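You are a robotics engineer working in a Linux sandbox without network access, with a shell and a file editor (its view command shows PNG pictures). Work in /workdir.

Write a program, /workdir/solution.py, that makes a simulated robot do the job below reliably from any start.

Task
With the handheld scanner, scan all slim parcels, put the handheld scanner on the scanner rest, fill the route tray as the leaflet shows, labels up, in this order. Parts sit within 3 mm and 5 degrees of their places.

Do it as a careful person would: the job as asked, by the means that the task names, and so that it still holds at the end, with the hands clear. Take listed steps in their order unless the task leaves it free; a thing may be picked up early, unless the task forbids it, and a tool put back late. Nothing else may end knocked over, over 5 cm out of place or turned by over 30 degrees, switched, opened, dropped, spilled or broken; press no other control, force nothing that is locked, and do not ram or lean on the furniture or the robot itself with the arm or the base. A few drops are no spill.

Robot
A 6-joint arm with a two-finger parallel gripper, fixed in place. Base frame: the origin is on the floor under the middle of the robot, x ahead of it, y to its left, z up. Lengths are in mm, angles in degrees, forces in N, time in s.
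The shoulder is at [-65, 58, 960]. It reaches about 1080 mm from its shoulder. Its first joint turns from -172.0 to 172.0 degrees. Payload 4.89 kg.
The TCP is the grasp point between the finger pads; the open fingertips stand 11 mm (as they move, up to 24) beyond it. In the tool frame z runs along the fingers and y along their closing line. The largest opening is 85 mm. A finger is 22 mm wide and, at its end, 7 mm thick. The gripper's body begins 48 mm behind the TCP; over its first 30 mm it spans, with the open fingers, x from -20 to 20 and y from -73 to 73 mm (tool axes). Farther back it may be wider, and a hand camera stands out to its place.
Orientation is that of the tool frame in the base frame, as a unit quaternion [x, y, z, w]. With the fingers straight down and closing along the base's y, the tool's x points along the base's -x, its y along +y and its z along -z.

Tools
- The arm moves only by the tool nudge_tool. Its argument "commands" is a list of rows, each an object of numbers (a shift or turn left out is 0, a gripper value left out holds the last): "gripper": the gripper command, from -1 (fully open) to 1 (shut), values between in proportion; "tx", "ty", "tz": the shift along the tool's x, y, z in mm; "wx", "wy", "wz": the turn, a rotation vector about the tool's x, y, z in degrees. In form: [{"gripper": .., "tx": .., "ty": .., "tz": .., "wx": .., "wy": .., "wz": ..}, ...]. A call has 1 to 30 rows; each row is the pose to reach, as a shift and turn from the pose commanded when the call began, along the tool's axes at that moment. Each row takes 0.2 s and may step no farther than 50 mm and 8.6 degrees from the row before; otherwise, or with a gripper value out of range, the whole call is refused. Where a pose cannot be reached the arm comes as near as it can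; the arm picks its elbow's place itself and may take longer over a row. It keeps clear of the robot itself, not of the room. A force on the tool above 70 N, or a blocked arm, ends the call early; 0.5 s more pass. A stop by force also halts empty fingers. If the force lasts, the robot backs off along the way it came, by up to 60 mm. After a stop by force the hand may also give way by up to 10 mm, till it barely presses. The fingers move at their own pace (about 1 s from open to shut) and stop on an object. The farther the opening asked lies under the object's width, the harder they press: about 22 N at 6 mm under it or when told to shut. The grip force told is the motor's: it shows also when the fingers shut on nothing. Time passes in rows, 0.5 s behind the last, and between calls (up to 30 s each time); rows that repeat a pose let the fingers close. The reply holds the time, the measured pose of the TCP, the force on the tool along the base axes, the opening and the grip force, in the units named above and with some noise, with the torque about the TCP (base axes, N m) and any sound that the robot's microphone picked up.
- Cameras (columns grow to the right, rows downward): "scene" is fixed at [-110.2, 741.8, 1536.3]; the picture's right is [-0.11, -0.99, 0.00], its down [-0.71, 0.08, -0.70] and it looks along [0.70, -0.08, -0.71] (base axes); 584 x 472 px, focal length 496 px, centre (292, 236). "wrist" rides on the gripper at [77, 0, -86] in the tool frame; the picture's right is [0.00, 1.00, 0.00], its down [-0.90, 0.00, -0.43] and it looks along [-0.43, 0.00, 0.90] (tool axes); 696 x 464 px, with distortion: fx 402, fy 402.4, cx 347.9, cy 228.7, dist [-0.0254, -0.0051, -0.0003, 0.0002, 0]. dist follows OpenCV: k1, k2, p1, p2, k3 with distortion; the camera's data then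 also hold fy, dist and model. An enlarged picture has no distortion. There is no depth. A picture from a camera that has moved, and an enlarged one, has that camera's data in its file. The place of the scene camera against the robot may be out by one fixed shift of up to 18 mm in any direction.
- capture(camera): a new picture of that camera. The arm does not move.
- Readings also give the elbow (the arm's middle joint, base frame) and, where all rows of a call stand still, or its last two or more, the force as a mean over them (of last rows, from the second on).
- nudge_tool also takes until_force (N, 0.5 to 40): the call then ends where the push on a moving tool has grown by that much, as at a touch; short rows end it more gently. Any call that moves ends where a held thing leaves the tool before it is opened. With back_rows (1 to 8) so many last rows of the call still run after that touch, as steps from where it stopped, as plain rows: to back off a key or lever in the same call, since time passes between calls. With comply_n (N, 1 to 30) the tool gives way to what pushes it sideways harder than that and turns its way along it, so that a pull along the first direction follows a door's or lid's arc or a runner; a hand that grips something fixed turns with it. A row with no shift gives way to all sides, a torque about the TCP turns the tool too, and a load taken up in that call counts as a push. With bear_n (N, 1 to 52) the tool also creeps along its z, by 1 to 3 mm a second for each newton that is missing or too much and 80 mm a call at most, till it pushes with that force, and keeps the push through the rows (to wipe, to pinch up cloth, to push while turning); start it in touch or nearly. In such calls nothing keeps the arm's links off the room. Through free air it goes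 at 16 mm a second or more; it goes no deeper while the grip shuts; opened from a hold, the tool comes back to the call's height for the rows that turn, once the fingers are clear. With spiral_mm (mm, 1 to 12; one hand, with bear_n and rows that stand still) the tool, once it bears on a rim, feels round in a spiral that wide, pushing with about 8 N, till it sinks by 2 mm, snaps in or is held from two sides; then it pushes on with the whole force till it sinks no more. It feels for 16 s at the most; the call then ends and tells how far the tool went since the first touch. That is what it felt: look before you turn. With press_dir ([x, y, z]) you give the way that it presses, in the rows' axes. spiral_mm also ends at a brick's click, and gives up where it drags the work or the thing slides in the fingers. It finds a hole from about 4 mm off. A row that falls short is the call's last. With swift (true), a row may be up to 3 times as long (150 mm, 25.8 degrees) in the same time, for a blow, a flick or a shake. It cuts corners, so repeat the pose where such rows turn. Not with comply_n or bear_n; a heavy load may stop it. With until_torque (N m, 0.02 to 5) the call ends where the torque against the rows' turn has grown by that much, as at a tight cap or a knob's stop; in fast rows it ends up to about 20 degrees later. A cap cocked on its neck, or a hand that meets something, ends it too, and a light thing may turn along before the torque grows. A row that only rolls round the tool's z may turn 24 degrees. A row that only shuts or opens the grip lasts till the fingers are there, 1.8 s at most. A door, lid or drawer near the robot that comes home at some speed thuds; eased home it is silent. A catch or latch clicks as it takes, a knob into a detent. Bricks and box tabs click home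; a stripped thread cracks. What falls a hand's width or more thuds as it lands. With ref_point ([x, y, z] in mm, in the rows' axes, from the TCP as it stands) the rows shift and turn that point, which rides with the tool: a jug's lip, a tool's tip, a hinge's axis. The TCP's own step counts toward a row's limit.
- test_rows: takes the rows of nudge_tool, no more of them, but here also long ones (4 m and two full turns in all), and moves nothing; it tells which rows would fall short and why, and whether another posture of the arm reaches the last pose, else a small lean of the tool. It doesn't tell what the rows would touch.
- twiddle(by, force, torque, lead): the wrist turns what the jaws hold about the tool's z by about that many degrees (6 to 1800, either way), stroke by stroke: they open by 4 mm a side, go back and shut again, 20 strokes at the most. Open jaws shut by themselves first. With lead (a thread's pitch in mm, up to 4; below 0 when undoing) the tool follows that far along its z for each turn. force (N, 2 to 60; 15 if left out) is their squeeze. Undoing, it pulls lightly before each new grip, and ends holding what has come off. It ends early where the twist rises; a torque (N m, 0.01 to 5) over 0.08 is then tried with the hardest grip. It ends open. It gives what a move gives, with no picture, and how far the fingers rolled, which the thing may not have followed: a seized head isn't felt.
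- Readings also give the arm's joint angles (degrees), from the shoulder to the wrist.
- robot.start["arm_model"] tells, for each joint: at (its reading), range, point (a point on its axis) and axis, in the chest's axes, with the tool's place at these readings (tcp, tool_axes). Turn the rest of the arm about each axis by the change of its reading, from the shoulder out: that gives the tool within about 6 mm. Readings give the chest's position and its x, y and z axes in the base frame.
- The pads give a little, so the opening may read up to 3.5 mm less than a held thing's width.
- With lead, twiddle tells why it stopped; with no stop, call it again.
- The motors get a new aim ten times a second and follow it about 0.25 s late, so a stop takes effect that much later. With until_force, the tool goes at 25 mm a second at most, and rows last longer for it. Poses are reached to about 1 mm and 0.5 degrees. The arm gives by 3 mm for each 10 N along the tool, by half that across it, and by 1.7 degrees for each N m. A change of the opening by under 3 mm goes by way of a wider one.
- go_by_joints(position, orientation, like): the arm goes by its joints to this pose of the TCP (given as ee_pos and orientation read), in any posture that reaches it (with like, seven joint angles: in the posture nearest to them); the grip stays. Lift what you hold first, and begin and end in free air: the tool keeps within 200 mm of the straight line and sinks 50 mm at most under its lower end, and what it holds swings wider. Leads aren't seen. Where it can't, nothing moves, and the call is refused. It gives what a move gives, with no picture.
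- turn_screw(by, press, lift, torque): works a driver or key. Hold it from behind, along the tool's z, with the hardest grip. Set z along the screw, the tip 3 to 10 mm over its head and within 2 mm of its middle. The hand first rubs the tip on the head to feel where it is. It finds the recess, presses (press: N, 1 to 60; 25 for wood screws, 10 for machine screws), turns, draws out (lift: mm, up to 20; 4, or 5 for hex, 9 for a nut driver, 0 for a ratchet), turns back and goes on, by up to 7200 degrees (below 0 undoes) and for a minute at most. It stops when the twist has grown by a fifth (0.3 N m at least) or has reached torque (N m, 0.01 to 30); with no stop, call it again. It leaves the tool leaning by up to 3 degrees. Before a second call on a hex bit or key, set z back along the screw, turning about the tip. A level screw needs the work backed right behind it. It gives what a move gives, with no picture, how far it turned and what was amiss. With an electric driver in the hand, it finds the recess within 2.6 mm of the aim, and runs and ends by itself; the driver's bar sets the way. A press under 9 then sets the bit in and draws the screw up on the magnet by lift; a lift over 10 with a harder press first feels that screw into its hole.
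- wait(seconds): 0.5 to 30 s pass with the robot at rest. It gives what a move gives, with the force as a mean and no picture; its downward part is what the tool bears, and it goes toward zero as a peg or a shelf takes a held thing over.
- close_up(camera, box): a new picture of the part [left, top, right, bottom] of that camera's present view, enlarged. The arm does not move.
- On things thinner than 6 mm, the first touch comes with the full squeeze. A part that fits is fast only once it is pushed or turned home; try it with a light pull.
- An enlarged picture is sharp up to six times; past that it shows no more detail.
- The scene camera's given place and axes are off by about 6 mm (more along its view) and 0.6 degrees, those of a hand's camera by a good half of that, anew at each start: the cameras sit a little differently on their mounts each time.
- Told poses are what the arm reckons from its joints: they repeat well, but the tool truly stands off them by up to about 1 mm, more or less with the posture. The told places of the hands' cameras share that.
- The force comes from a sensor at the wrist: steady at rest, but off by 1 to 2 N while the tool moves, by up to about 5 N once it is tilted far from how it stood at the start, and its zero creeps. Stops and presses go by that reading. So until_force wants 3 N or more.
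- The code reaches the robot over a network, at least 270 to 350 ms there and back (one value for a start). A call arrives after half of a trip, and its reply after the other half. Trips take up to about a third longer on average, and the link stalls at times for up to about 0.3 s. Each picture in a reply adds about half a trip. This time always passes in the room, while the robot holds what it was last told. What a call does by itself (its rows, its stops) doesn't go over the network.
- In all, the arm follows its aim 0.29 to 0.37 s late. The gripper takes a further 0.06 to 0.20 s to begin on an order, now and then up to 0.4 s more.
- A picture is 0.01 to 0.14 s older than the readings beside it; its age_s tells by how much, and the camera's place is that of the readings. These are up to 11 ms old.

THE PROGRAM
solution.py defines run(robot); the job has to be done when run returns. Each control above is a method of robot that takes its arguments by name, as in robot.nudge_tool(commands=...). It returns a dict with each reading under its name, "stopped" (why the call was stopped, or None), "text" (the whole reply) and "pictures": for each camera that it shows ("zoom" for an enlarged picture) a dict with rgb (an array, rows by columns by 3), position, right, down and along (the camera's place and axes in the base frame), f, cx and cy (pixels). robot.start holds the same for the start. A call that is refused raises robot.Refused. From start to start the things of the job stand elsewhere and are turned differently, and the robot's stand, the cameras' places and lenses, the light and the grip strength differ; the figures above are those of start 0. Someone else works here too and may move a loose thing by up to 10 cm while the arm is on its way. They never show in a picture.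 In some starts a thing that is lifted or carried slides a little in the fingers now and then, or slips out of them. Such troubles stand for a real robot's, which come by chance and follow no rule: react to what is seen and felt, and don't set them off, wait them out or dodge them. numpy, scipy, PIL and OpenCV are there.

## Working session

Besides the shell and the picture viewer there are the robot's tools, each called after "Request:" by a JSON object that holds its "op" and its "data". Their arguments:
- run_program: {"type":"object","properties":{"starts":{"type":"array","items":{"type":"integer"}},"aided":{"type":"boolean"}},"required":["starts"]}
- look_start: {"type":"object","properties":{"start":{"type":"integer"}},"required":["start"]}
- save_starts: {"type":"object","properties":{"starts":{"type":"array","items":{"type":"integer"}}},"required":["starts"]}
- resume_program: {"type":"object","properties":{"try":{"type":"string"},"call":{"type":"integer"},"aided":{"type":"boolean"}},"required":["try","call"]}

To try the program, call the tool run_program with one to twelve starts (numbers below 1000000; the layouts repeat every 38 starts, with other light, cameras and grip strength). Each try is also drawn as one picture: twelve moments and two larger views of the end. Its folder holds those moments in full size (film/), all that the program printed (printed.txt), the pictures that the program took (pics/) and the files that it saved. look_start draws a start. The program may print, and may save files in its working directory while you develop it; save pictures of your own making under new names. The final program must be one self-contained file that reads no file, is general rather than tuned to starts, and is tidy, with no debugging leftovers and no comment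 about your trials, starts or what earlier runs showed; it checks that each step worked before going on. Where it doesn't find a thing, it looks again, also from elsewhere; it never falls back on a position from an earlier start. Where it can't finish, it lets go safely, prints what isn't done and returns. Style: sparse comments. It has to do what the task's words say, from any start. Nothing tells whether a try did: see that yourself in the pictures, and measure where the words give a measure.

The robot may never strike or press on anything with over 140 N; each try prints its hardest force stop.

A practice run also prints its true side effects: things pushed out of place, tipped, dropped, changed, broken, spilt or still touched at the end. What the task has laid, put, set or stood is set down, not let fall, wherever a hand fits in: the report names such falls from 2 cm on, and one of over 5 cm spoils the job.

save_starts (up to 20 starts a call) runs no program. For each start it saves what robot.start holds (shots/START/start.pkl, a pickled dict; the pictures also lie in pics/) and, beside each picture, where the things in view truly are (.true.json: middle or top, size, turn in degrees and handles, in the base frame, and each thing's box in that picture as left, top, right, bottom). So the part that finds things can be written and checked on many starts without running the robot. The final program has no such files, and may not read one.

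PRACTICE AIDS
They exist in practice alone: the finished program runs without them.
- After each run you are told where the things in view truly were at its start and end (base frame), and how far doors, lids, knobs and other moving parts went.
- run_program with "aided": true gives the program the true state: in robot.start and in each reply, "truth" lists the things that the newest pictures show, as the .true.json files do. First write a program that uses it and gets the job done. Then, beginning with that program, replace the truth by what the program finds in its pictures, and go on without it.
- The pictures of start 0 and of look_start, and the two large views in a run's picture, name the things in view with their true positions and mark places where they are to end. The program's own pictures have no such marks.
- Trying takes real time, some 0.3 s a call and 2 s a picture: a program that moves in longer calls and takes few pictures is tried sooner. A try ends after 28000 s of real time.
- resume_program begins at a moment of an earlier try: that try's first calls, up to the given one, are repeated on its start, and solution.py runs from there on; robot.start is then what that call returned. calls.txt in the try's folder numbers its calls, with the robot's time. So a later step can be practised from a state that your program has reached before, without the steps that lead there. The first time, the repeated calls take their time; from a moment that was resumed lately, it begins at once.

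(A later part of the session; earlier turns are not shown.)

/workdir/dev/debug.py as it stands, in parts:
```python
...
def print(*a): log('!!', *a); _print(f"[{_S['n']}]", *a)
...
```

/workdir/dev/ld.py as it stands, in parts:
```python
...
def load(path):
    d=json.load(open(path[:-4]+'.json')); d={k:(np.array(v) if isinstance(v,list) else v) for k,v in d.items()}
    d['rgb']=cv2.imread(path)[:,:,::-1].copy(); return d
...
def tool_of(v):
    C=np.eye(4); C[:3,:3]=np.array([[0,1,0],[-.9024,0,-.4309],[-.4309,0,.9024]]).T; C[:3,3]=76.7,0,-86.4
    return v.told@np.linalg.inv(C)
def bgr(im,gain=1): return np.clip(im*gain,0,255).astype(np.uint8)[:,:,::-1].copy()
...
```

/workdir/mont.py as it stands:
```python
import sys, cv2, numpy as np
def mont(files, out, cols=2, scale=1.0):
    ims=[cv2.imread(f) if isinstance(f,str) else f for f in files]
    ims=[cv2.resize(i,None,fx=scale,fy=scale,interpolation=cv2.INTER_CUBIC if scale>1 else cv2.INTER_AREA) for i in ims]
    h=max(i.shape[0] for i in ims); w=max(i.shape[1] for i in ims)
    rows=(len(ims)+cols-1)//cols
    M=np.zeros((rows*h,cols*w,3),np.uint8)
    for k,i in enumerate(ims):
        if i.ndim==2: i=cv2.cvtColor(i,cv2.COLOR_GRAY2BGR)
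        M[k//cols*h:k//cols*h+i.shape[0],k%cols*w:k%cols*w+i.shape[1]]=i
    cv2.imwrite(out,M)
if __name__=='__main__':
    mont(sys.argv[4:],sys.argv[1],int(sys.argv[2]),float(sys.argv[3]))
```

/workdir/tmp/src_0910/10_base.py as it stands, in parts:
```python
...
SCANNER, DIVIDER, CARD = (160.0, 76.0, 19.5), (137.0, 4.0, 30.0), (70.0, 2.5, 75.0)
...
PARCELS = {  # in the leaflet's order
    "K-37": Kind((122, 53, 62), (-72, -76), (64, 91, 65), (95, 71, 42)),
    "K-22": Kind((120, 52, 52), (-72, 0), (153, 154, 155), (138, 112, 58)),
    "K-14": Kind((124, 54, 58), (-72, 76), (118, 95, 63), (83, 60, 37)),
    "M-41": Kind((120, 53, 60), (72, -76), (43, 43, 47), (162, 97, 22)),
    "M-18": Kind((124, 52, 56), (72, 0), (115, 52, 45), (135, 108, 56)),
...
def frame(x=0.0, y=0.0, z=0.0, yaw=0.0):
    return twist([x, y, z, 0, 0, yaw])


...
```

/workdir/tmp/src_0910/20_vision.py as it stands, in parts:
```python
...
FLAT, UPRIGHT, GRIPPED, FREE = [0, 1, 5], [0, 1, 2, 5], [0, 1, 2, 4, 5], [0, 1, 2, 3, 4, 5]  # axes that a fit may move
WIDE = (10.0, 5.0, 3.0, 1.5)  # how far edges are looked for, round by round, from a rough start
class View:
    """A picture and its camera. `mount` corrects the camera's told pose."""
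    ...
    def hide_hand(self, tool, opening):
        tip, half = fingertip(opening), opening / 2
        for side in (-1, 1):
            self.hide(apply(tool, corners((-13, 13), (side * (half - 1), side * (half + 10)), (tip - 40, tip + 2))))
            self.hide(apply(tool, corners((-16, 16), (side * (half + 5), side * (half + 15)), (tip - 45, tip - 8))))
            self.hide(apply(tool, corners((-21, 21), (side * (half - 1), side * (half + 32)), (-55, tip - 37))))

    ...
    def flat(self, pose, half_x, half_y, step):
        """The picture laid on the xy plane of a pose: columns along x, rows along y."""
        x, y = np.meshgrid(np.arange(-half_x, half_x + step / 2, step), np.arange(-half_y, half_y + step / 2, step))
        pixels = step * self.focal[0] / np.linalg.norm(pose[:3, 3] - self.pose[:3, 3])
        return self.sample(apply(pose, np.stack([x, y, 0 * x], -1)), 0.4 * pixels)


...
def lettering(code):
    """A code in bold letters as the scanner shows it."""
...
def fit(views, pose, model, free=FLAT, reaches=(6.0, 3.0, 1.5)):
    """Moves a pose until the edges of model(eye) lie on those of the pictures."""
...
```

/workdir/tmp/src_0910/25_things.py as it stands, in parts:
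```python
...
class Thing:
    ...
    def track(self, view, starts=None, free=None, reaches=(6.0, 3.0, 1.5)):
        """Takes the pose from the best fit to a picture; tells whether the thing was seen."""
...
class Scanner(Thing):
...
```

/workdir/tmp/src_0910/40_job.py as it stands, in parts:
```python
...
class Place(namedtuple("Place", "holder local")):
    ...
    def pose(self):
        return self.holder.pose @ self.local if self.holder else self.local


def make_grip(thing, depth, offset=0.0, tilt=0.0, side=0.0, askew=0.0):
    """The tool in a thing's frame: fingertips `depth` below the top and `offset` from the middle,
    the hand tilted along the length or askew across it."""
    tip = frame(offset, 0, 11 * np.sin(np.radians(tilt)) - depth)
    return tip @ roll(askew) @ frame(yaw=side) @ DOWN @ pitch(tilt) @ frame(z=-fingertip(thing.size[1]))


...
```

Request:
{"op": "run_program", "data": {"starts": [20,21,22,23,24,25,26,27,28,29]}}

```text
start 20: the program ran to its end; ended at 1049 s after 515 calls; force stops 0; side effects: none; picture: runs/050_start20/film.png
truly, at the start (base frame, mm): handheld scanner middle [916.0, 40.0, 820.0], turned -46.0 degrees; scanner rest top [916.0, 40.0, 810.0], turned -46.0 degrees; slim parcel middle [421.0, 531.0, 783.0], turned -46.0 degrees; slim parcel middle [450.0, 759.0, 780.0], turned -51.0 degrees; slim parcel middle [486.0, 588.0, 785.0], turned 129.0 degrees; slim parcel middle [321.0, 645.0, 781.0], turned -52.0 degrees; slim parcel middle [550.0, 645.0, 782.0], turned -47.0 degrees; slim parcel middle [385.0, 702.0, 784.0], turned 134.0 degrees; white divider middle [766.0, 103.0, 774.0], turned -46.0 degrees; white divider middle [795.0, 131.0, 774.0], turned -46.0 degrees; white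 divider middle [823.0, 159.0, 774.0], turned -46.0 degrees; white divider middle [852.0, 187.0, 774.0], turned -46.0 degrees; orange route card middle [881.0, 215.0, 796.0], turned -46.0 degrees; blue route tray middle [665.0, 406.0, 768.0], turned -49.0 degrees; grey inbound tray middle [436.0, 645.0, 756.0], turned -49.0 degrees
truly, at the end (base frame, mm): handheld scanner middle [916.0, 40.0, 820.0], turned -46.0 degrees; scanner rest top [916.0, 40.0, 810.0], turned -46.0 degrees; slim parcel middle [673.0, 506.0, 785.0], turned -49.0 degrees; slim parcel middle [615.0, 456.0, 782.0], turned -48.0 degrees; slim parcel middle [558.0, 406.0, 787.0], turned -49.0 degrees; slim parcel middle [767.0, 398.0, 783.0], turned -49.0 degrees; slim parcel middle [710.0, 348.0, 784.0], turned -48.0 degrees; slim parcel middle [653.0, 298.0, 786.0], turned -49.0 degrees; white divider middle [643.0, 481.0, 771.0], turned -49.0 degrees; white divider middle [586.0, 432.0, 771.0], turned -49.0 degrees; white divider middle [738.0, 373.0, 771.0], turned -49.0 degrees; white divider middle [680.0, 323.0, 771.0], turned -49.0 degrees; orange route card middle [752.0, 482.0, 799.0], turned -49.0 degrees; front scan key middle [873.0, -1.0, 829.0], slid to -0.0 (shut 0.0, open 1.0); left scan key middle [898.0, 75.0, 820.0], slid to -0.0 (shut 0.0, open 1.0); wooden parts stand middle [865.0, 116.0, 780.0], turned -46.0 degrees
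truly, parts that move: front scan key slides from 0 (shut) to 1 (open) mm: -0 at the start, -0 to -0 on the way, -0 at the end; left scan key slides from 0 (shut) to 1 (open) mm: -0 at the start, -0 to 1.3 on the way, -0 at the end; right scan key slides from 0 (shut) to 1 (open) mm: -0 at the start, -0 to 1.3 on the way, -0 at the end; scanner power key slides from 0 (shut) to 1 (open) mm: -0 at the start, -0 to -0 on the way, -0 at the end
divider 1: the arm stopped short (stopped in row 19: the held thing left the tool; the commanded pose is now the measured one)
parcel K-14: the arm stopped short (stopped in row 8: the held thing left the tool; the commanded pose is now the measured one)
parcel M-05: the arm stopped short (stopped in row 8: the held thing left the tool; the commanded pose is now the measured one)

start 21: the program ran to its end; ended at 914 s after 467 calls; force stops 0; side effects: none; picture: runs/050_start21/film.png
truly, at the start (base frame, mm): handheld scanner middle [801.0, 180.0, 820.0], turned -58.0 degrees; scanner rest top [801.0, 180.0, 810.0], turned -58.0 degrees; slim parcel middle [262.0, 659.0, 779.0], turned 132.0 degrees; slim parcel middle [379.0, 900.0, 780.0], turned -51.0 degrees; slim parcel middle [415.0, 729.0, 785.0], turned 129.0 degrees; slim parcel middle [250.0, 787.0, 781.0], turned -52.0 degrees; slim parcel middle [479.0, 786.0, 782.0], turned -47.0 degrees; slim parcel middle [314.0, 843.0, 784.0], turned 134.0 degrees; white divider middle [668.0, 274.0, 774.0], turned -58.0 degrees; white divider middle [702.0, 295.0, 774.0], turned -58.0 degrees; white divider middle [736.0, 316.0, 774.0], turned -58.0 degrees; white divider middle [769.0, 338.0, 774.0], turned -58.0 degrees; orange route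 card middle [803.0, 359.0, 796.0], turned -58.0 degrees; front scan key middle [751.0, 148.0, 829.0], slid to -0.0 (shut 0.0, open 1.0); left scan key middle [791.0, 218.0, 820.0], slid to -0.0 (shut 0.0, open 1.0); wooden parts stand middle [768.0, 266.0, 780.0], turned -58.0 degrees
truly, at the end (base frame, mm): handheld scanner middle [801.0, 181.0, 820.0], turned -58.0 degrees; scanner rest top [801.0, 180.0, 810.0], turned -58.0 degrees; slim parcel middle [601.0, 648.0, 785.0], turned -48.0 degrees; slim parcel middle [543.0, 599.0, 782.0], turned -49.0 degrees; slim parcel middle [486.0, 548.0, 787.0], turned -49.0 degrees; slim parcel middle [695.0, 540.0, 783.0], turned -49.0 degrees; slim parcel middle [638.0, 490.0, 784.0], turned -48.0 degrees; slim parcel middle [581.0, 440.0, 786.0], turned -48.0 degrees; white divider middle [571.0, 624.0, 771.0], turned -49.0 degrees; white divider middle [515.0, 573.0, 771.0], turned -49.0 degrees; white divider middle [667.0, 515.0, 771.0], turned -49.0 degrees; white divider middle [608.0, 465.0, 771.0], turned -49.0 degrees; orange route card middle [681.0, 625.0, 799.0], turned -49.0 degrees; front scan key middle [751.0, 149.0, 829.0], slid to -0.0 (shut 0.0, open 1.0); left scan key middle [791.0, 219.0, 820.0], slid to -0.0 (shut 0.0, open 1.0); wooden parts stand middle [767.0, 265.0, 780.0], turned -58.0 degrees
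truly, parts that move: front scan key slides from 0 (shut) to 1 (open) mm: -0 at the start, -0 to -0 on the way, -0 at the end; left scan key slides from 0 (shut) to 1 (open) mm: -0 at the start, -0 to 1.3 on the way, -0 at the end; right scan key slides from 0 (shut) to 1 (open) mm: -0 at the start, -0 to 1.3 on the way, -0 at the end; scanner power key slides from 0 (shut) to 1 (open) mm: -0 at the start, -0 to -0 on the way, -0 at the end

start 22: the program ran to its end; ended at 952 s after 460 calls; force stops 0; side effects: none; picture: runs/050_start22/film.png
truly, at the start (base frame, mm): handheld scanner middle [934.0, 122.0, 820.0], turned -56.0 degrees; scanner rest top [934.0, 122.0, 810.0], turned -56.0 degrees; slim parcel middle [380.0, 612.0, 779.0], turned 129.0 degrees; slim parcel middle [485.0, 865.0, 780.0], turned -51.0 degrees; slim parcel middle [521.0, 694.0, 785.0], turned 129.0 degrees; slim parcel middle [356.0, 751.0, 781.0], turned -52.0 degrees; slim parcel middle [586.0, 751.0, 782.0], turned -47.0 degrees; slim parcel middle [421.0, 808.0, 784.0], turned 134.0 degrees; white divider middle [798.0, 212.0, 774.0], turned -56.0 degrees; white divider middle [831.0, 234.0, 774.0], turned -56.0 degrees; white divider middle [865.0, 256.0, 774.0], turned -56.0 degrees; white divider middle [898.0, 279.0, 774.0], turned -56.0 degrees; orange route card middle [931.0, 301.0, 796.0], turned -56.0 degrees; front scan key middle [885.0, 89.0, 829.0], slid to -0.0 (shut 0.0, open 1.0); left scan key middle [923.0, 159.0, 820.0], slid to -0.0 (shut 0.0, open 1.0)
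truly, at the end (base frame, mm): handheld scanner middle [934.0, 123.0, 820.0], turned -56.0 degrees; scanner rest top [934.0, 122.0, 810.0], turned -56.0 degrees; slim parcel middle [707.0, 613.0, 785.0], turned -49.0 degrees; slim parcel middle [650.0, 563.0, 782.0], turned -49.0 degrees; slim parcel middle [592.0, 512.0, 787.0], turned -49.0 degrees; slim parcel middle [801.0, 505.0, 783.0], turned -49.0 degrees; slim parcel middle [745.0, 455.0, 784.0], turned -49.0 degrees; slim parcel middle [687.0, 405.0, 786.0], turned -49.0 degrees; white divider middle [678.0, 587.0, 771.0], turned -49.0 degrees; white divider middle [621.0, 537.0, 771.0], turned -49.0 degrees; white divider middle [773.0, 479.0, 771.0], turned -49.0 degrees; white divider middle [714.0, 429.0, 771.0], turned -49.0 degrees; orange route card middle [785.0, 588.0, 799.0], turned -49.0 degrees; front scan key middle [885.0, 91.0, 829.0], slid to -0.0 (shut 0.0, open 1.0); left scan key middle [923.0, 161.0, 820.0], slid to -0.0 (shut 0.0, open 1.0); wooden parts stand middle [898.0, 206.0, 780.0], turned -56.0 degrees
truly, parts that move: front scan key slides from 0 (shut) to 1 (open) mm: -0 at the start, -0 to -0 on the way, -0 at the end; left scan key slides from 0 (shut) to 1 (open) mm: -0 at the start, -0 to 1.3 on the way, -0 at the end; right scan key slides from 0 (shut) to 1 (open) mm: -0 at the start, -0 to 1.3 on the way, -0 at the end; scanner power key slides from 0 (shut) to 1 (open) mm: -0 at the start, -0 to -0 on the way, -0 at the end
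parcel M-18: the fingers did not get round it

start 23: the program ran to its end; ended at 945 s after 469 calls; force stops 0; side effects: none; picture: runs/050_start23/film.png
truly, at the start (base frame, mm): handheld scanner middle [732.0, 114.0, 820.0], turned -51.0 degrees; scanner rest top [732.0, 115.0, 810.0], turned -51.0 degrees; slim parcel middle [280.0, 602.0, 783.0], turned -46.0 degrees; slim parcel middle [309.0, 829.0, 780.0], turned -51.0 degrees; slim parcel middle [344.0, 658.0, 785.0], turned 129.0 degrees; slim parcel middle [179.0, 716.0, 781.0], turned -52.0 degrees; slim parcel middle [400.0, 726.0, 782.0], turned 134.0 degrees; slim parcel middle [244.0, 773.0, 784.0], turned 134.0 degrees; white divider middle [589.0, 192.0, 774.0], turned -51.0 degrees; white divider middle [620.0, 217.0, 774.0], turned -51.0 degrees; white divider middle [651.0, 242.0, 774.0], turned -51.0 degrees; white divider middle [682.0, 267.0, 774.0], turned -51.0 degrees; orange route card middle [713.0, 292.0, 796.0], turned -51.0 degrees; blue route tray middle [524.0, 477.0, 768.0], turned -49.0 degrees
truly, at the end (base frame, mm): handheld scanner middle [732.0, 116.0, 820.0], turned -51.0 degrees; scanner rest top [732.0, 115.0, 810.0], turned -51.0 degrees; slim parcel middle [529.0, 578.0, 785.0], turned -49.0 degrees; slim parcel middle [472.0, 527.0, 782.0], turned -49.0 degrees; slim parcel middle [416.0, 476.0, 787.0], turned -49.0 degrees; slim parcel middle [624.0, 470.0, 783.0], turned -49.0 degrees; slim parcel middle [567.0, 419.0, 784.0], turned -49.0 degrees; slim parcel middle [511.0, 369.0, 786.0], turned -49.0 degrees; white divider middle [501.0, 553.0, 771.0], turned -49.0 degrees; white divider middle [443.0, 502.0, 771.0],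 turned -49.0 degrees; white divider middle [596.0, 445.0, 771.0], turned -49.0 degrees; white divider middle [539.0, 394.0, 771.0], turned -48.0 degrees; orange route card middle [611.0, 553.0, 799.0], turned -49.0 degrees; front scan key middle [686.0, 79.0, 829.0], slid to -0.0 (shut 0.0, open 1.0); left scan key middle [718.0, 152.0, 820.0], slid to -0.0 (shut 0.0, open 1.0); right scan key middle [765.0, 94.0, 820.0], slid to -0.0 (shut 0.0, open 1.0)
truly, parts that move: front scan key slides from 0 (shut) to 1 (open) mm: -0 at the start, -0 to -0 on the way, -0 at the end; right scan key slides from 0 (shut) to 1 (open) mm: -0 at the start, -0 to 1.3 on the way, -0 at the end; left scan key slides from 0 (shut) to 1 (open) mm: -0 at the start, -0 to 1.3 on the way, -0 at the end; scanner power key slides from 0 (shut) to 1 (open) mm: -0 at the start, -0 to -0 on the way, -0 at the end

start 24: the program ran to its end; ended at 991 s after 492 calls; force stops 0; side effects: none; picture: runs/050_start24/film.png
truly, at the start (base frame, mm): handheld scanner middle [870.0, 27.0, 820.0], turned -53.0 degrees; scanner rest top [870.0, 28.0, 810.0], turned -53.0 degrees; slim parcel middle [421.0, 531.0, 783.0], turned -46.0 degrees; slim parcel middle [450.0, 759.0, 780.0], turned -51.0 degrees; slim parcel middle [486.0, 588.0, 785.0], turned 129.0 degrees; slim parcel middle [321.0, 645.0, 781.0], turned -52.0 degrees; slim parcel middle [550.0, 645.0, 782.0], turned -47.0 degrees; slim parcel middle [385.0, 702.0, 784.0], turned 134.0 degrees; white divider middle [729.0, 109.0, 774.0], turned -53.0 degrees; white divider middle [761.0, 133.0, 774.0], turned -53.0 degrees; white divider middle [793.0, 157.0, 774.0], turned -53.0 degrees; white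 divider middle [825.0, 182.0, 774.0], turned -53.0 degrees; orange route card middle [856.0, 206.0, 796.0], turned -53.0 degrees; blue route tray middle [665.0, 406.0, 768.0], turned -49.0 degrees; grey inbound tray middle [436.0, 645.0, 756.0], turned -49.0 degrees
truly, at the end (base frame, mm): handheld scanner middle [869.0, 27.0, 820.0], turned -52.0 degrees; scanner rest top [870.0, 27.0, 810.0], turned -52.0 degrees; slim parcel middle [672.0, 507.0, 785.0], turned -49.0 degrees; slim parcel middle [614.0, 457.0, 782.0], turned -49.0 degrees; slim parcel middle [557.0, 406.0, 787.0], turned -48.0 degrees; slim parcel middle [767.0, 399.0, 783.0], turned -49.0 degrees; slim parcel middle [710.0, 348.0, 784.0], turned -49.0 degrees; slim parcel middle [652.0, 298.0, 786.0], turned -49.0 degrees; white divider middle [642.0, 482.0, 771.0], turned -49.0 degrees; white divider middle [585.0, 431.0, 771.0], turned -49.0 degrees; white divider middle [737.0, 373.0, 771.0], turned -49.0 degrees; white divider middle [680.0, 323.0, 771.0], turned -49.0 degrees; orange route card middle [751.0, 482.0, 799.0], turned -49.0 degrees; front scan key middle [823.0, -9.0, 829.0], slid to -0.0 (shut 0.0, open 1.0); left scan key middle [856.0, 64.0, 820.0], slid to -0.0 (shut 0.0, open 1.0); right scan key middle [902.0, 5.0, 820.0], slid to -0.0 (shut 0.0, open 1.0)
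truly, parts that move: front scan key slides from 0 (shut) to 1 (open) mm: -0 at the start, -0 to -0 on the way, -0 at the end; right scan key slides from 0 (shut) to 1 (open) mm: -0 at the start, -0 to 1.2 on the way, -0 at the end; left scan key slides from 0 (shut) to 1 (open) mm: -0 at the start, -0 to 1.2 on the way, -0 at the end; scanner power key slides from 0 (shut) to 1 (open) mm: -0 at the start, -0 to -0 on the way, -0 at the end
scanner: the arm stopped short (stopped in row 6: the held thing left the tool; the commanded pose is now the measured one)
parcel K-22: the arm stopped short (stopped in row 8: the held thing left the tool; the commanded pose is now the measured one)

start 25: the program ran to its end; ended at 917 s after 463 calls; force stops 0; side effects: none; picture: runs/050_start25/film.png
truly, at the start (base frame, mm): handheld scanner middle [831.0, 62.0, 820.0], turned -48.0 degrees; scanner rest top [831.0, 63.0, 810.0], turned -48.0 degrees; slim parcel middle [350.0, 531.0, 783.0], turned -46.0 degrees; slim parcel middle [379.0, 759.0, 780.0], turned -51.0 degrees; slim parcel middle [415.0, 588.0, 785.0], turned 129.0 degrees; slim parcel middle [250.0, 645.0, 781.0], turned -52.0 degrees; slim parcel middle [480.0, 645.0, 782.0], turned -47.0 degrees; slim parcel middle [315.0, 702.0, 784.0], turned 134.0 degrees; white divider middle [684.0, 132.0, 774.0], turned -48.0 degrees; white divider middle [713.0, 159.0, 774.0], turned -48.0 degrees; white divider middle [743.0, 185.0, 774.0], turned -48.0 degrees; white divider middle [773.0, 212.0, 774.0], turned -48.0 degrees; orange route card middle [802.0, 239.0, 796.0], turned -48.0 degrees; front scan key middle [787.0, 23.0, 829.0], slid to -0.0 (shut 0.0, open 1.0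); left scan key middle [815.0, 98.0, 820.0], slid to -0.0 (shut 0.0, open 1.0); wooden parts stand middle [783.0, 141.0, 780.0], turned -48.0 degrees
truly, at the end (base frame, mm): handheld scanner middle [830.0, 63.0, 820.0], turned -48.0 degrees; scanner rest top [831.0, 63.0, 810.0], turned -48.0 degrees; slim parcel middle [602.0, 507.0, 785.0], turned -49.0 degrees; slim parcel middle [544.0, 457.0, 782.0], turned -49.0 degrees; slim parcel middle [488.0, 406.0, 787.0], turned -49.0 degrees; slim parcel middle [697.0, 398.0, 783.0], turned -49.0 degrees; slim parcel middle [640.0, 349.0, 784.0], turned -49.0 degrees; slim parcel middle [582.0, 298.0, 786.0], turned -49.0 degrees; white divider middle [572.0, 482.0, 771.0], turned -49.0 degrees; white divider middle [515.0, 431.0, 771.0], turned -49.0 degrees; white divider middle [667.0, 373.0, 771.0], turned -49.0 degrees; white divider middle [610.0, 322.0, 771.0], turned -49.0 degrees; orange route card middle [681.0, 481.0, 800.0], turned -49.0 degrees; front scan key middle [786.0, 23.0, 829.0], slid to -0.0 (shut 0.0, open 1.0); left scan key middle [814.0, 98.0, 820.0], slid to -0.0 (shut 0.0, open 1.0); wooden parts stand middle [783.0, 141.0, 780.0], turned -48.0 degrees
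truly, parts that move: front scan key slides from 0 (shut) to 1 (open) mm: -0 at the start, -0 to -0 on the way, -0 at the end; left scan key slides from 0 (shut) to 1 (open) mm: -0 at the start, -0 to 1.2 on the way, -0 at the end; right scan key slides from 0 (shut) to 1 (open) mm: -0 at the start, -0 to 1.2 on the way, -0 at the end; scanner power key slides from 0 (shut) to 1 (open) mm: -0 at the start, -0 to -0 on the way, -0 at the end

start 26: the program ran to its end; ended at 980 s after 473 calls; force stops 0; side effects: none; picture: runs/050_start26/film.png
truly, at the start (base frame, mm): handheld scanner middle [912.0, 64.0, 820.0], turned -59.0 degrees; scanner rest top [912.0, 64.0, 810.0], turned -59.0 degrees; slim parcel middle [456.0, 566.0, 783.0], turned -46.0 degrees; slim parcel middle [485.0, 794.0, 780.0], turned -51.0 degrees; slim parcel middle [521.0, 623.0, 785.0], turned 129.0 degrees; slim parcel middle [356.0, 681.0, 781.0], turned -52.0 degrees; slim parcel middle [586.0, 680.0, 782.0], turned -47.0 degrees; slim parcel middle [421.0, 737.0, 784.0], turned 134.0 degrees; white divider middle [781.0, 160.0, 774.0], turned -59.0 degrees; white divider middle [816.0, 181.0, 774.0], turned -59.0 degrees; white divider middle [850.0, 201.0, 774.0], turned -59.0 degrees; white divider middle [884.0, 222.0, 774.0], turned -59.0 degrees; orange route card middle [918.0, 242.0, 796.0], turned -59.0 degrees; blue route tray middle [700.0, 441.0, 768.0], turned -49.0 degrees
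truly, at the end (base frame, mm): handheld scanner middle [912.0, 64.0, 820.0], turned -59.0 degrees; scanner rest top [912.0, 63.0, 810.0], turned -59.0 degrees; slim parcel middle [705.0, 540.0, 785.0], turned -49.0 degrees; slim parcel middle [648.0, 490.0, 782.0], turned -48.0 degrees; slim parcel middle [592.0, 441.0, 787.0], turned -49.0 degrees; slim parcel middle [800.0, 432.0, 783.0], turned -49.0 degrees; slim parcel middle [743.0, 382.0, 784.0], turned -49.0 degrees; slim parcel middle [686.0, 333.0, 786.0], turned -49.0 degrees; white divider middle [677.0, 516.0, 771.0], turned -49.0 degrees; white divider middle [620.0, 466.0, 771.0], turned -48.0 degrees; white divider middle [772.0, 408.0, 771.0], turned -49.0 degrees; white divider middle [714.0, 359.0, 771.0], turned -49.0 degrees; orange route card middle [786.0, 518.0, 799.0], turned -48.0 degrees; front scan key middle [861.0, 33.0, 829.0], slid to -0.0 (shut 0.0, open 1.0); left scan key middle [903.0, 102.0, 820.0], slid to -0.0 (shut 0.0, open 1.0); wooden parts stand middle [879.0, 149.0, 780.0], turned -59.0 degrees
truly, parts that move: front scan key slides from 0 (shut) to 1 (open) mm: -0 at the start, -0 to -0 on the way, -0 at the end; left scan key slides from 0 (shut) to 1 (open) mm: -0 at the start, -0 to 1.3 on the way, -0 at the end; right scan key slides from 0 (shut) to 1 (open) mm: -0 at the start, -0 to 1.3 on the way, -0 at the end; scanner power key slides from 0 (shut) to 1 (open) mm: -0 at the start, -0 to -0 on the way, -0 at the end

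start 27: the program ran to its end; ended at 945 s after 462 calls; force stops 0; side effects: none; picture: runs/050_start27/film.png
truly, at the start (base frame, mm): handheld scanner middle [819.0, 101.0, 820.0], turned -51.0 degrees; scanner rest top [819.0, 102.0, 810.0], turned -51.0 degrees; slim parcel middle [350.0, 602.0, 783.0], turned -46.0 degrees; slim parcel middle [379.0, 829.0, 780.0], turned -51.0 degrees; slim parcel middle [415.0, 658.0, 785.0], turned 129.0 degrees; slim parcel middle [250.0, 716.0, 781.0], turned -52.0 degrees; slim parcel middle [480.0, 715.0, 782.0], turned -47.0 degrees; slim parcel middle [315.0, 773.0, 784.0], turned 134.0 degrees; white divider middle [676.0, 179.0, 774.0], turned -51.0 degrees; white divider middle [707.0, 204.0, 774.0], turned -51.0 degrees; white divider middle [739.0, 229.0, 774.0], turned -51.0 degrees; white divider middle [770.0, 254.0, 774.0], turned -51.0 degrees; orange route card middle [801.0, 279.0, 796.0], turned -51.0 degrees; blue route tray middle [594.0, 477.0, 768.0], turned -49.0 degrees
truly, at the end (base frame, mm): handheld scanner middle [819.0, 102.0, 820.0], turned -51.0 degrees; scanner rest top [819.0, 102.0, 810.0], turned -51.0 degrees; slim parcel middle [600.0, 578.0, 785.0], turned -48.0 degrees; slim parcel middle [543.0, 527.0, 782.0], turned -49.0 degrees; slim parcel middle [486.0, 477.0, 787.0], turned -49.0 degrees; slim parcel middle [696.0, 469.0, 783.0], turned -48.0 degrees; slim parcel middle [639.0, 420.0, 784.0], turned -49.0 degrees; slim parcel middle [582.0, 370.0, 786.0], turned -49.0 degrees; white divider middle [572.0, 553.0, 771.0], turned -49.0 degrees; white divider middle [515.0, 503.0, 771.0], turned -49.0 degrees; white divider middle [666.0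, 445.0, 771.0], turned -49.0 degrees; white divider middle [610.0, 393.0, 771.0], turned -49.0 degrees; orange route card middle [682.0, 553.0, 799.0], turned -48.0 degrees; front scan key middle [773.0, 65.0, 829.0], slid to -0.0 (shut 0.0, open 1.0); left scan key middle [805.0, 138.0, 820.0], slid to -0.0 (shut 0.0, open 1.0); wooden parts stand middle [777.0, 183.0, 780.0], turned -51.0 degrees
truly, parts that move: front scan key slides from 0 (shut) to 1 (open) mm: -0 at the start, -0 to -0 on the way, -0 at the end; left scan key slides from 0 (shut) to 1 (open) mm: -0 at the start, -0 to 1.3 on the way, -0 at the end; right scan key slides from 0 (shut) to 1 (open) mm: -0 at the start, -0 to 1.3 on the way, -0 at the end; scanner power key slides from 0 (shut) to 1 (open) mm: -0 at the start, -0 to -0 on the way, -0 at the end

start 28: the program ran to its end; ended at 574 s after 276 calls; force stops 0; side effects: none; picture: runs/050_start28/film.png
truly, at the start (base frame, mm): handheld scanner middle [925.0, 153.0, 820.0], turned -50.0 degrees; scanner rest top [925.0, 153.0, 810.0], turned -50.0 degrees; slim parcel middle [456.0, 637.0, 783.0], turned -46.0 degrees; slim parcel middle [485.0, 865.0, 780.0], turned -51.0 degrees; slim parcel middle [521.0, 694.0, 785.0], turned 129.0 degrees; slim parcel middle [356.0, 751.0, 781.0], turned -52.0 degrees; slim parcel middle [586.0, 751.0, 782.0], turned -47.0 degrees; slim parcel middle [421.0, 808.0, 784.0], turned 134.0 degrees; white divider middle [781.0, 228.0, 774.0], turned -50.0 degrees; white divider middle [812.0, 254.0, 774.0], turned -50.0 degrees; white divider middle [842.0, 279.0, 774.0], turned -50.0 degrees; white divider middle [873.0, 305.0, 774.0], turned -50.0 degrees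; orange route card middle [904.0, 330.0, 796.0], turned -50.0 degrees
truly, at the end (base frame, mm): handheld scanner middle [666.0, 542.0, 786.0], turned 41.0 degrees; scanner rest top [925.0, 153.0, 810.0], turned -50.0 degrees; slim parcel middle [456.0, 637.0, 783.0], turned -46.0 degrees; slim parcel middle [485.0, 865.0, 780.0], turned -51.0 degrees; slim parcel middle [521.0, 694.0, 785.0], turned 129.0 degrees; slim parcel middle [356.0, 751.0, 781.0], turned -52.0 degrees; slim parcel middle [586.0, 751.0, 782.0], turned -47.0 degrees; slim parcel middle [421.0, 808.0, 784.0], turned 134.0 degrees; white divider middle [781.0, 228.0, 774.0], turned -50.0 degrees; white divider middle [812.0, 254.0, 774.0], turned -50.0 degrees; white divider middle [842.0, 279.0, 774.0], turned -50.0 degrees; white divider middle [873.0, 305.0, 774.0], turned -50.0 degrees; orange route card middle [904.0, 330.0, 796.0], turned -50.0 degrees; grey inbound tray middle [471.0, 751.0, 756.0], turned -49.0 degrees
truly, parts that move: front scan key slides from 0 (shut) to 1 (open) mm: -0 at the start, -0 to -0 on the way, -0 at the end; right scan key slides from 0 (shut) to 1 (open) mm: -0 at the start, -0 to 1.2 on the way, -0 at the end; scanner power key slides from 0 (shut) to 1 (open) mm: -0 at the start, -0 to -0 on the way, -0 at the end; left scan key slides from 0 (shut) to 1 (open) mm: -0 at the start, -0 to 1.2 on the way, -0 at the end
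Stopped: the parcel K-22 could not be scanned. Not done: scan the parcels; put the scanner on its rest; insert the dividers; insert the route card; put the parcels in the tray; check that the scanner is still on its rest.

start 29: the program ran to its end; ended at 713 s after 352 calls; force stops 0; side effects: none; picture: runs/050_start29/film.png
truly, at the start (base frame, mm): handheld scanner middle [870.0, 27.0, 820.0], turned -45.0 degrees; scanner rest top [870.0, 27.0, 810.0], turned -45.0 degrees; slim parcel middle [346.0, 529.0, 783.0], turned -44.0 degrees; slim parcel middle [371.0, 742.0, 780.0], turned 127.0 degrees; slim parcel middle [409.0, 587.0, 785.0], turned 131.0 degrees; slim parcel middle [243.0, 641.0, 781.0], turned -50.0 degrees; slim parcel middle [472.0, 645.0, 782.0], turned -45.0 degrees; slim parcel middle [306.0, 699.0, 784.0], turned 136.0 degrees; white divider middle [719.0, 89.0, 774.0], turned -45.0 degrees; white divider middle [747.0, 117.0, 774.0], turned -45.0 degrees; white divider middle [775.0, 145.0, 774.0], turned -45.0 degrees; white divider middle [804.0, 174.0, 774.0], turned -45.0 degrees; orange route card middle [832.0, 202.0, 796.0], turned -45.0 degrees; front scan key middle [828.0, -15.0, 829.0], slid to -0.0 (shut 0.0, open 1.0); left scan key middle [852.0, 62.0, 820.0], slid to -0.0 (shut 0.0, open 1.0); blue route tray middle [594.0, 406.0, 768.0], turned -49.0 degrees
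truly, at the end (base frame, mm): handheld scanner middle [870.0, 27.0, 820.0], turned -45.0 degrees; slim parcel middle [346.0, 529.0, 783.0], turned -44.0 degrees; slim parcel middle [371.0, 742.0, 780.0], turned 127.0 degrees; slim parcel middle [409.0, 587.0, 785.0], turned 131.0 degrees; slim parcel middle [243.0, 641.0, 781.0], turned -50.0 degrees; slim parcel middle [472.0, 645.0, 782.0], turned -45.0 degrees; slim parcel middle [306.0, 699.0, 784.0], turned 136.0 degrees; white divider middle [572.0, 482.0, 771.0], turned -49.0 degrees; white divider middle [515.0, 432.0, 771.0], turned -49.0 degrees; white divider middle [667.0, 374.0, 771.0], turned -49.0 degrees; white divider middle [609.0, 323.0, 771.0], turned -49.0 degrees; orange route card middle [654.0, 329.0, 757.0], turned 41.0 degrees; blue route tray middle [594.0, 406.0, 768.0], turned -49.0 degrees; wooden parts stand middle [818.0, 103.0, 780.0], turned -45.0 degrees; long parcel middle [879.0, 409.0, 787.0], turned -7.0 degrees; square parcel middle [1004.0, 264.0, 839.0], turned -15.0 degrees
truly, parts that move: front scan key slides from 0 (shut) to 1 (open) mm: -0 at the start, -0 to -0 on the way, -0 at the end; left scan key slides from 0 (shut) to 1 (open) mm: -0 at the start, -0 to 1.3 on the way, -0 at the end; right scan key slides from 0 (shut) to 1 (open) mm: -0 at the start, -0 to 1.3 on the way, -0 at the end; scanner power key slides from 0 (shut) to 1 (open) mm: -0 at the start, -0 to -0 on the way, -0 at the end
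route card: the arm stopped short (stopped in row 21: the held thing left the tool; the commanded pose is now the measured one)
route card: no grip is within reach
route card: no grip is within reach
route card: no grip is within reach
route card: no grip is within reach
route card: no grip is within reach
route card: no grip is within reach
route card: no grip is within reach
Stopped: the route card could not be put in its place. Not done: insert the route card; put the parcels in the tray; check that the scanner is still on its rest.
```

```bash
cd /workdir
python3 - <<'E'
import sys; sys.path.insert(0,'dev')
from ld import *
fs=sorted(glob.glob('runs/050_start28/pics/*wrist.png'),key=lambda f:int(f.split('/')[-1].split('_')[0]))
sel=[]
for f in fs:
    v=View(load(f)); T=tool_of(v)
    if T[2,3]>905 and T[2,2]>-.99 : sel.append(f); print(f.split('/')[-1],T[:3,3],T[:3,2],T[:3,0])
ims=[cv2.imread(f) for f in sel[:6]]
while len(ims)<6: ims.append(ims[0]*0)
cv2.imwrite('tmp/v.png',np.vstack([np.hstack(ims[i:i+2]) for i in (0,2,4)]))
E
```

```text
077_wrist.png [591.67 613.69 971.24] [ 0.2  -0.22 -0.96] [-0.63  0.72 -0.29]
104_wrist.png [448.44 722.79 978.75] [-0.04 -0.2  -0.98] [ 0.23  0.95 -0.21]
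137_wrist.png [447.57 721.04 981.64] [-0.05 -0.2  -0.98] [ 0.22  0.95 -0.2 ]
169_wrist.png [448.14 720.91 981.2 ] [-0.05 -0.21 -0.98] [ 0.23  0.95 -0.21]
196_wrist.png [447.39 720.31 981.13] [-0.05 -0.2  -0.98] [ 0.23  0.95 -0.21]
224_wrist.png [447.56 721.1  981.26] [-0.05 -0.21 -0.98] [ 0.23  0.95 -0.21]
253_wrist.png [448.77 720.95 981.82] [-0.05 -0.2  -0.98] [ 0.23  0.95 -0.21]
281_wrist.png [447.43 720.78 981.93] [-0.05 -0.21 -0.98] [ 0.22  0.95 -0.21]
306_wrist.png [447.44 720.81 982.87] [-0.05 -0.21 -0.98] [ 0.23  0.95 -0.21]
```

View /workdir/tmp/v.png

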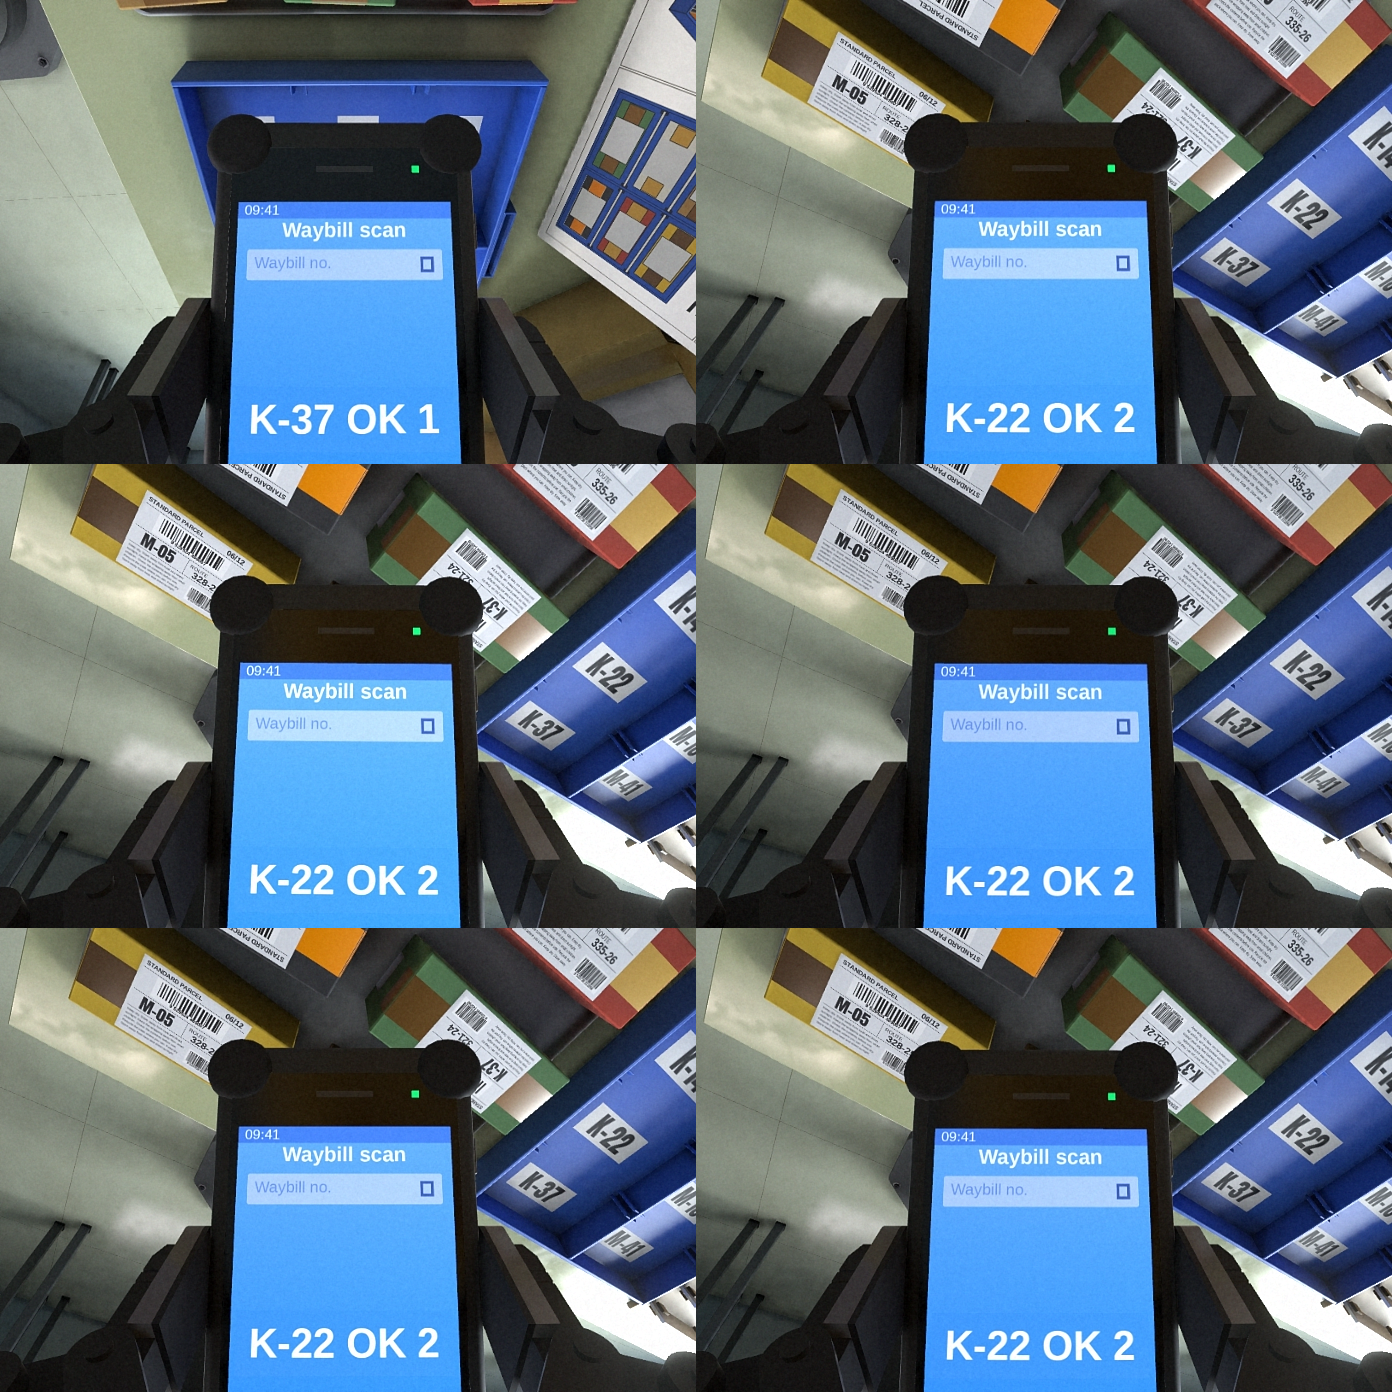

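```bash
cd /workdir && cat > tmp/rd.py <<'E'
import sys,re; sys.path.insert(0,'/workdir/dev')
from ld import *
import os
def bands():
    if os.path.exists('/workdir/tmp/bands.pkl'): return pickle.load(open('/workdir/tmp/bands.pkl','rb'))
    out=[]
    held=np.linalg.inv(make_grip(Scanner('s',SCANNER),17,18.5,35,180))
    for D in sorted(glob.glob('/workdir/runs/04[239]_*')+glob.glob('/workdir/runs/050_*')):
        R=D.split('/')[-1]
        fs=sorted(glob.glob(D+'/pics/*wrist.png'),key=lambda f:int(f.split('/')[-1].split('_')[0]))
        for f in fs[5:110]:
            d=json.load(open(f[:-4]+'.json')); d['rgb']=np.zeros((4,4,3)); T=tool_of(View(d)); S=T@held
            if T[2,3]>905 and -.85<S[2,0]<-.6 and abs(S[2,1])<.05:
                v=View(load(f)); v.hide_hand(T,76); s=Scanner('s',SCANNER)
                r=fit([v],S,s.edges,FREE,WIDE)
                if r.share<.7: continue
                s.pose=S; ok=s.track(v,[r.pose],GRIPPED)
                band,_=v.flat(s.pose@frame(-3,14,0,-90),14.5,7,0.225)
                out.append((R,f.split('/')[-1][:3],band[::-1].copy()))
    pickle.dump(out,open('/workdir/tmp/bands.pkl','wb')); return out
B=bands()
def scores(band):
    text = cv2.GaussianBlur(band[..., 0], (0, 0), 1.5)
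    def score(code):
        letters = cv2.GaussianBlur(lettering(code), (0, 0), 2.0)
        return max(cv2.matchTemplate(text, cv2.resize(letters, None, fx=size, fy=size), cv2.TM_CCOEFF_NORMED).max() for size in (0.94, 0.97, 1.0, 1.03, 1.06))
    return {c:float(score(c)) for c in PARCELS}
if __name__=='__main__':
    by={}
    for R,n,b in B:
        s=scores(b); o=sorted(s,key=s.get,reverse=True); by.setdefault(o[0],[]).append((round(s[o[0]],2),round(s[o[1]],2),R[-3:]))
    for k,v in by.items(): print(k,len(v),'low',sorted(v)[:10],'max2nd',max(x[1] for x in v),'min margin',round(min(x[0]-x[1] for x in v),2))
    rows=[]
    for c in PARCELS:
        b=[b for R,n,b in B if R=='050_start27' and max(scores(b),key=scores(b).get)==c][0]
        L=lettering(c); t=np.zeros(b.shape,np.float32); t[12:12+L.shape[0],8:8+L.shape[1]]=L[...,None]
        rows.append(np.hstack([bgr(b),bgr(t)]))
    b=[b for R,n,b in B if R=='050_start28'][1]; rows.append(np.hstack([bgr(b),bgr(b)]))
    cv2.imwrite('/workdir/tmp/v.png',cv2.resize(np.vstack(rows),None,fx=2.5,fy=2.5))
E
time python3 tmp/rd.py
```

```text
K-37 42 low [(0.23, 0.14, '122'), (0.28, 0.22, '122'), (0.59, 0.42, '122'), (0.9, 0.82, '117'), (0.9, 0.82, '120'), (0.9, 0.82, 't23'), (0.9, 0.82, 't25'), (0.9, 0.82, 't27'), (0.9, 0.82, 't79'), (0.91, 0.82, '119')] max2nd 0.84 min margin 0.06
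K-22 39 low [(0.94, 0.74, '117'), (0.94, 0.74, 't79'), (0.94, 0.75, 't50'), (0.94, 0.75, 't92'), (0.95, 0.74, '119'), (0.95, 0.74, 't22'), (0.95, 0.74, 't24'), (0.95, 0.74, 't25'), (0.95, 0.74, 't26'), (0.95, 0.74, 't27')] max2nd 0.76 min margin 0.19
K-14 38 low [(0.91, 0.69, '117'), (0.92, 0.69, 't93'), (0.92, 0.7, '120'), (0.92, 0.7, '124'), (0.92, 0.7, 't22'), (0.92, 0.7, 't23'), (0.92, 0.7, 't24'), (0.92, 0.7, 't25'), (0.92, 0.7, 't26'), (0.92, 0.7, 't27')] max2nd 0.71 min margin 0.21
M-41 44 low [(0.28, 0.24, 't28'), (0.29, 0.29, 't28'), (0.3, 0.26, 't28'), (0.31, 0.29, 't28'), (0.31, 0.29, 't28'), (0.31, 0.31, 't28'), (0.91, 0.68, '117'), (0.91, 0.68, '120'), (0.91, 0.68, '125'), (0.91, 0.68, 't22')] max2nd 0.7 min margin 0.0
M-18 41 low [(0.26, 0.26, 't28'), (0.31, 0.3, 't28'), (0.92, 0.68, 't22'), (0.93, 0.67, '125'), (0.93, 0.67, 't23'), (0.93, 0.68, '117'), (0.93, 0.68, '119'), (0.93, 0.68, '120'), (0.93, 0.68, '124'), (0.93, 0.68, 't25')] max2nd 0.7 min margin 0.0
M-05 39 low [(0.91, 0.7, '117'), (0.91, 0.7, 't22'), (0.91, 0.7, 't25'), (0.91, 0.7, 't79'), (0.91, 0.71, 't26'), (0.91, 0.71, 't27'), (0.92, 0.7, '120'), (0.92, 0.7, '124'), (0.92, 0.7, 't21'), (0.92, 0.7, 't23')] max2nd 0.72 min margin 0.2
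real	0m24.516s
user	0m22.332s
sys	0m0.256s
```

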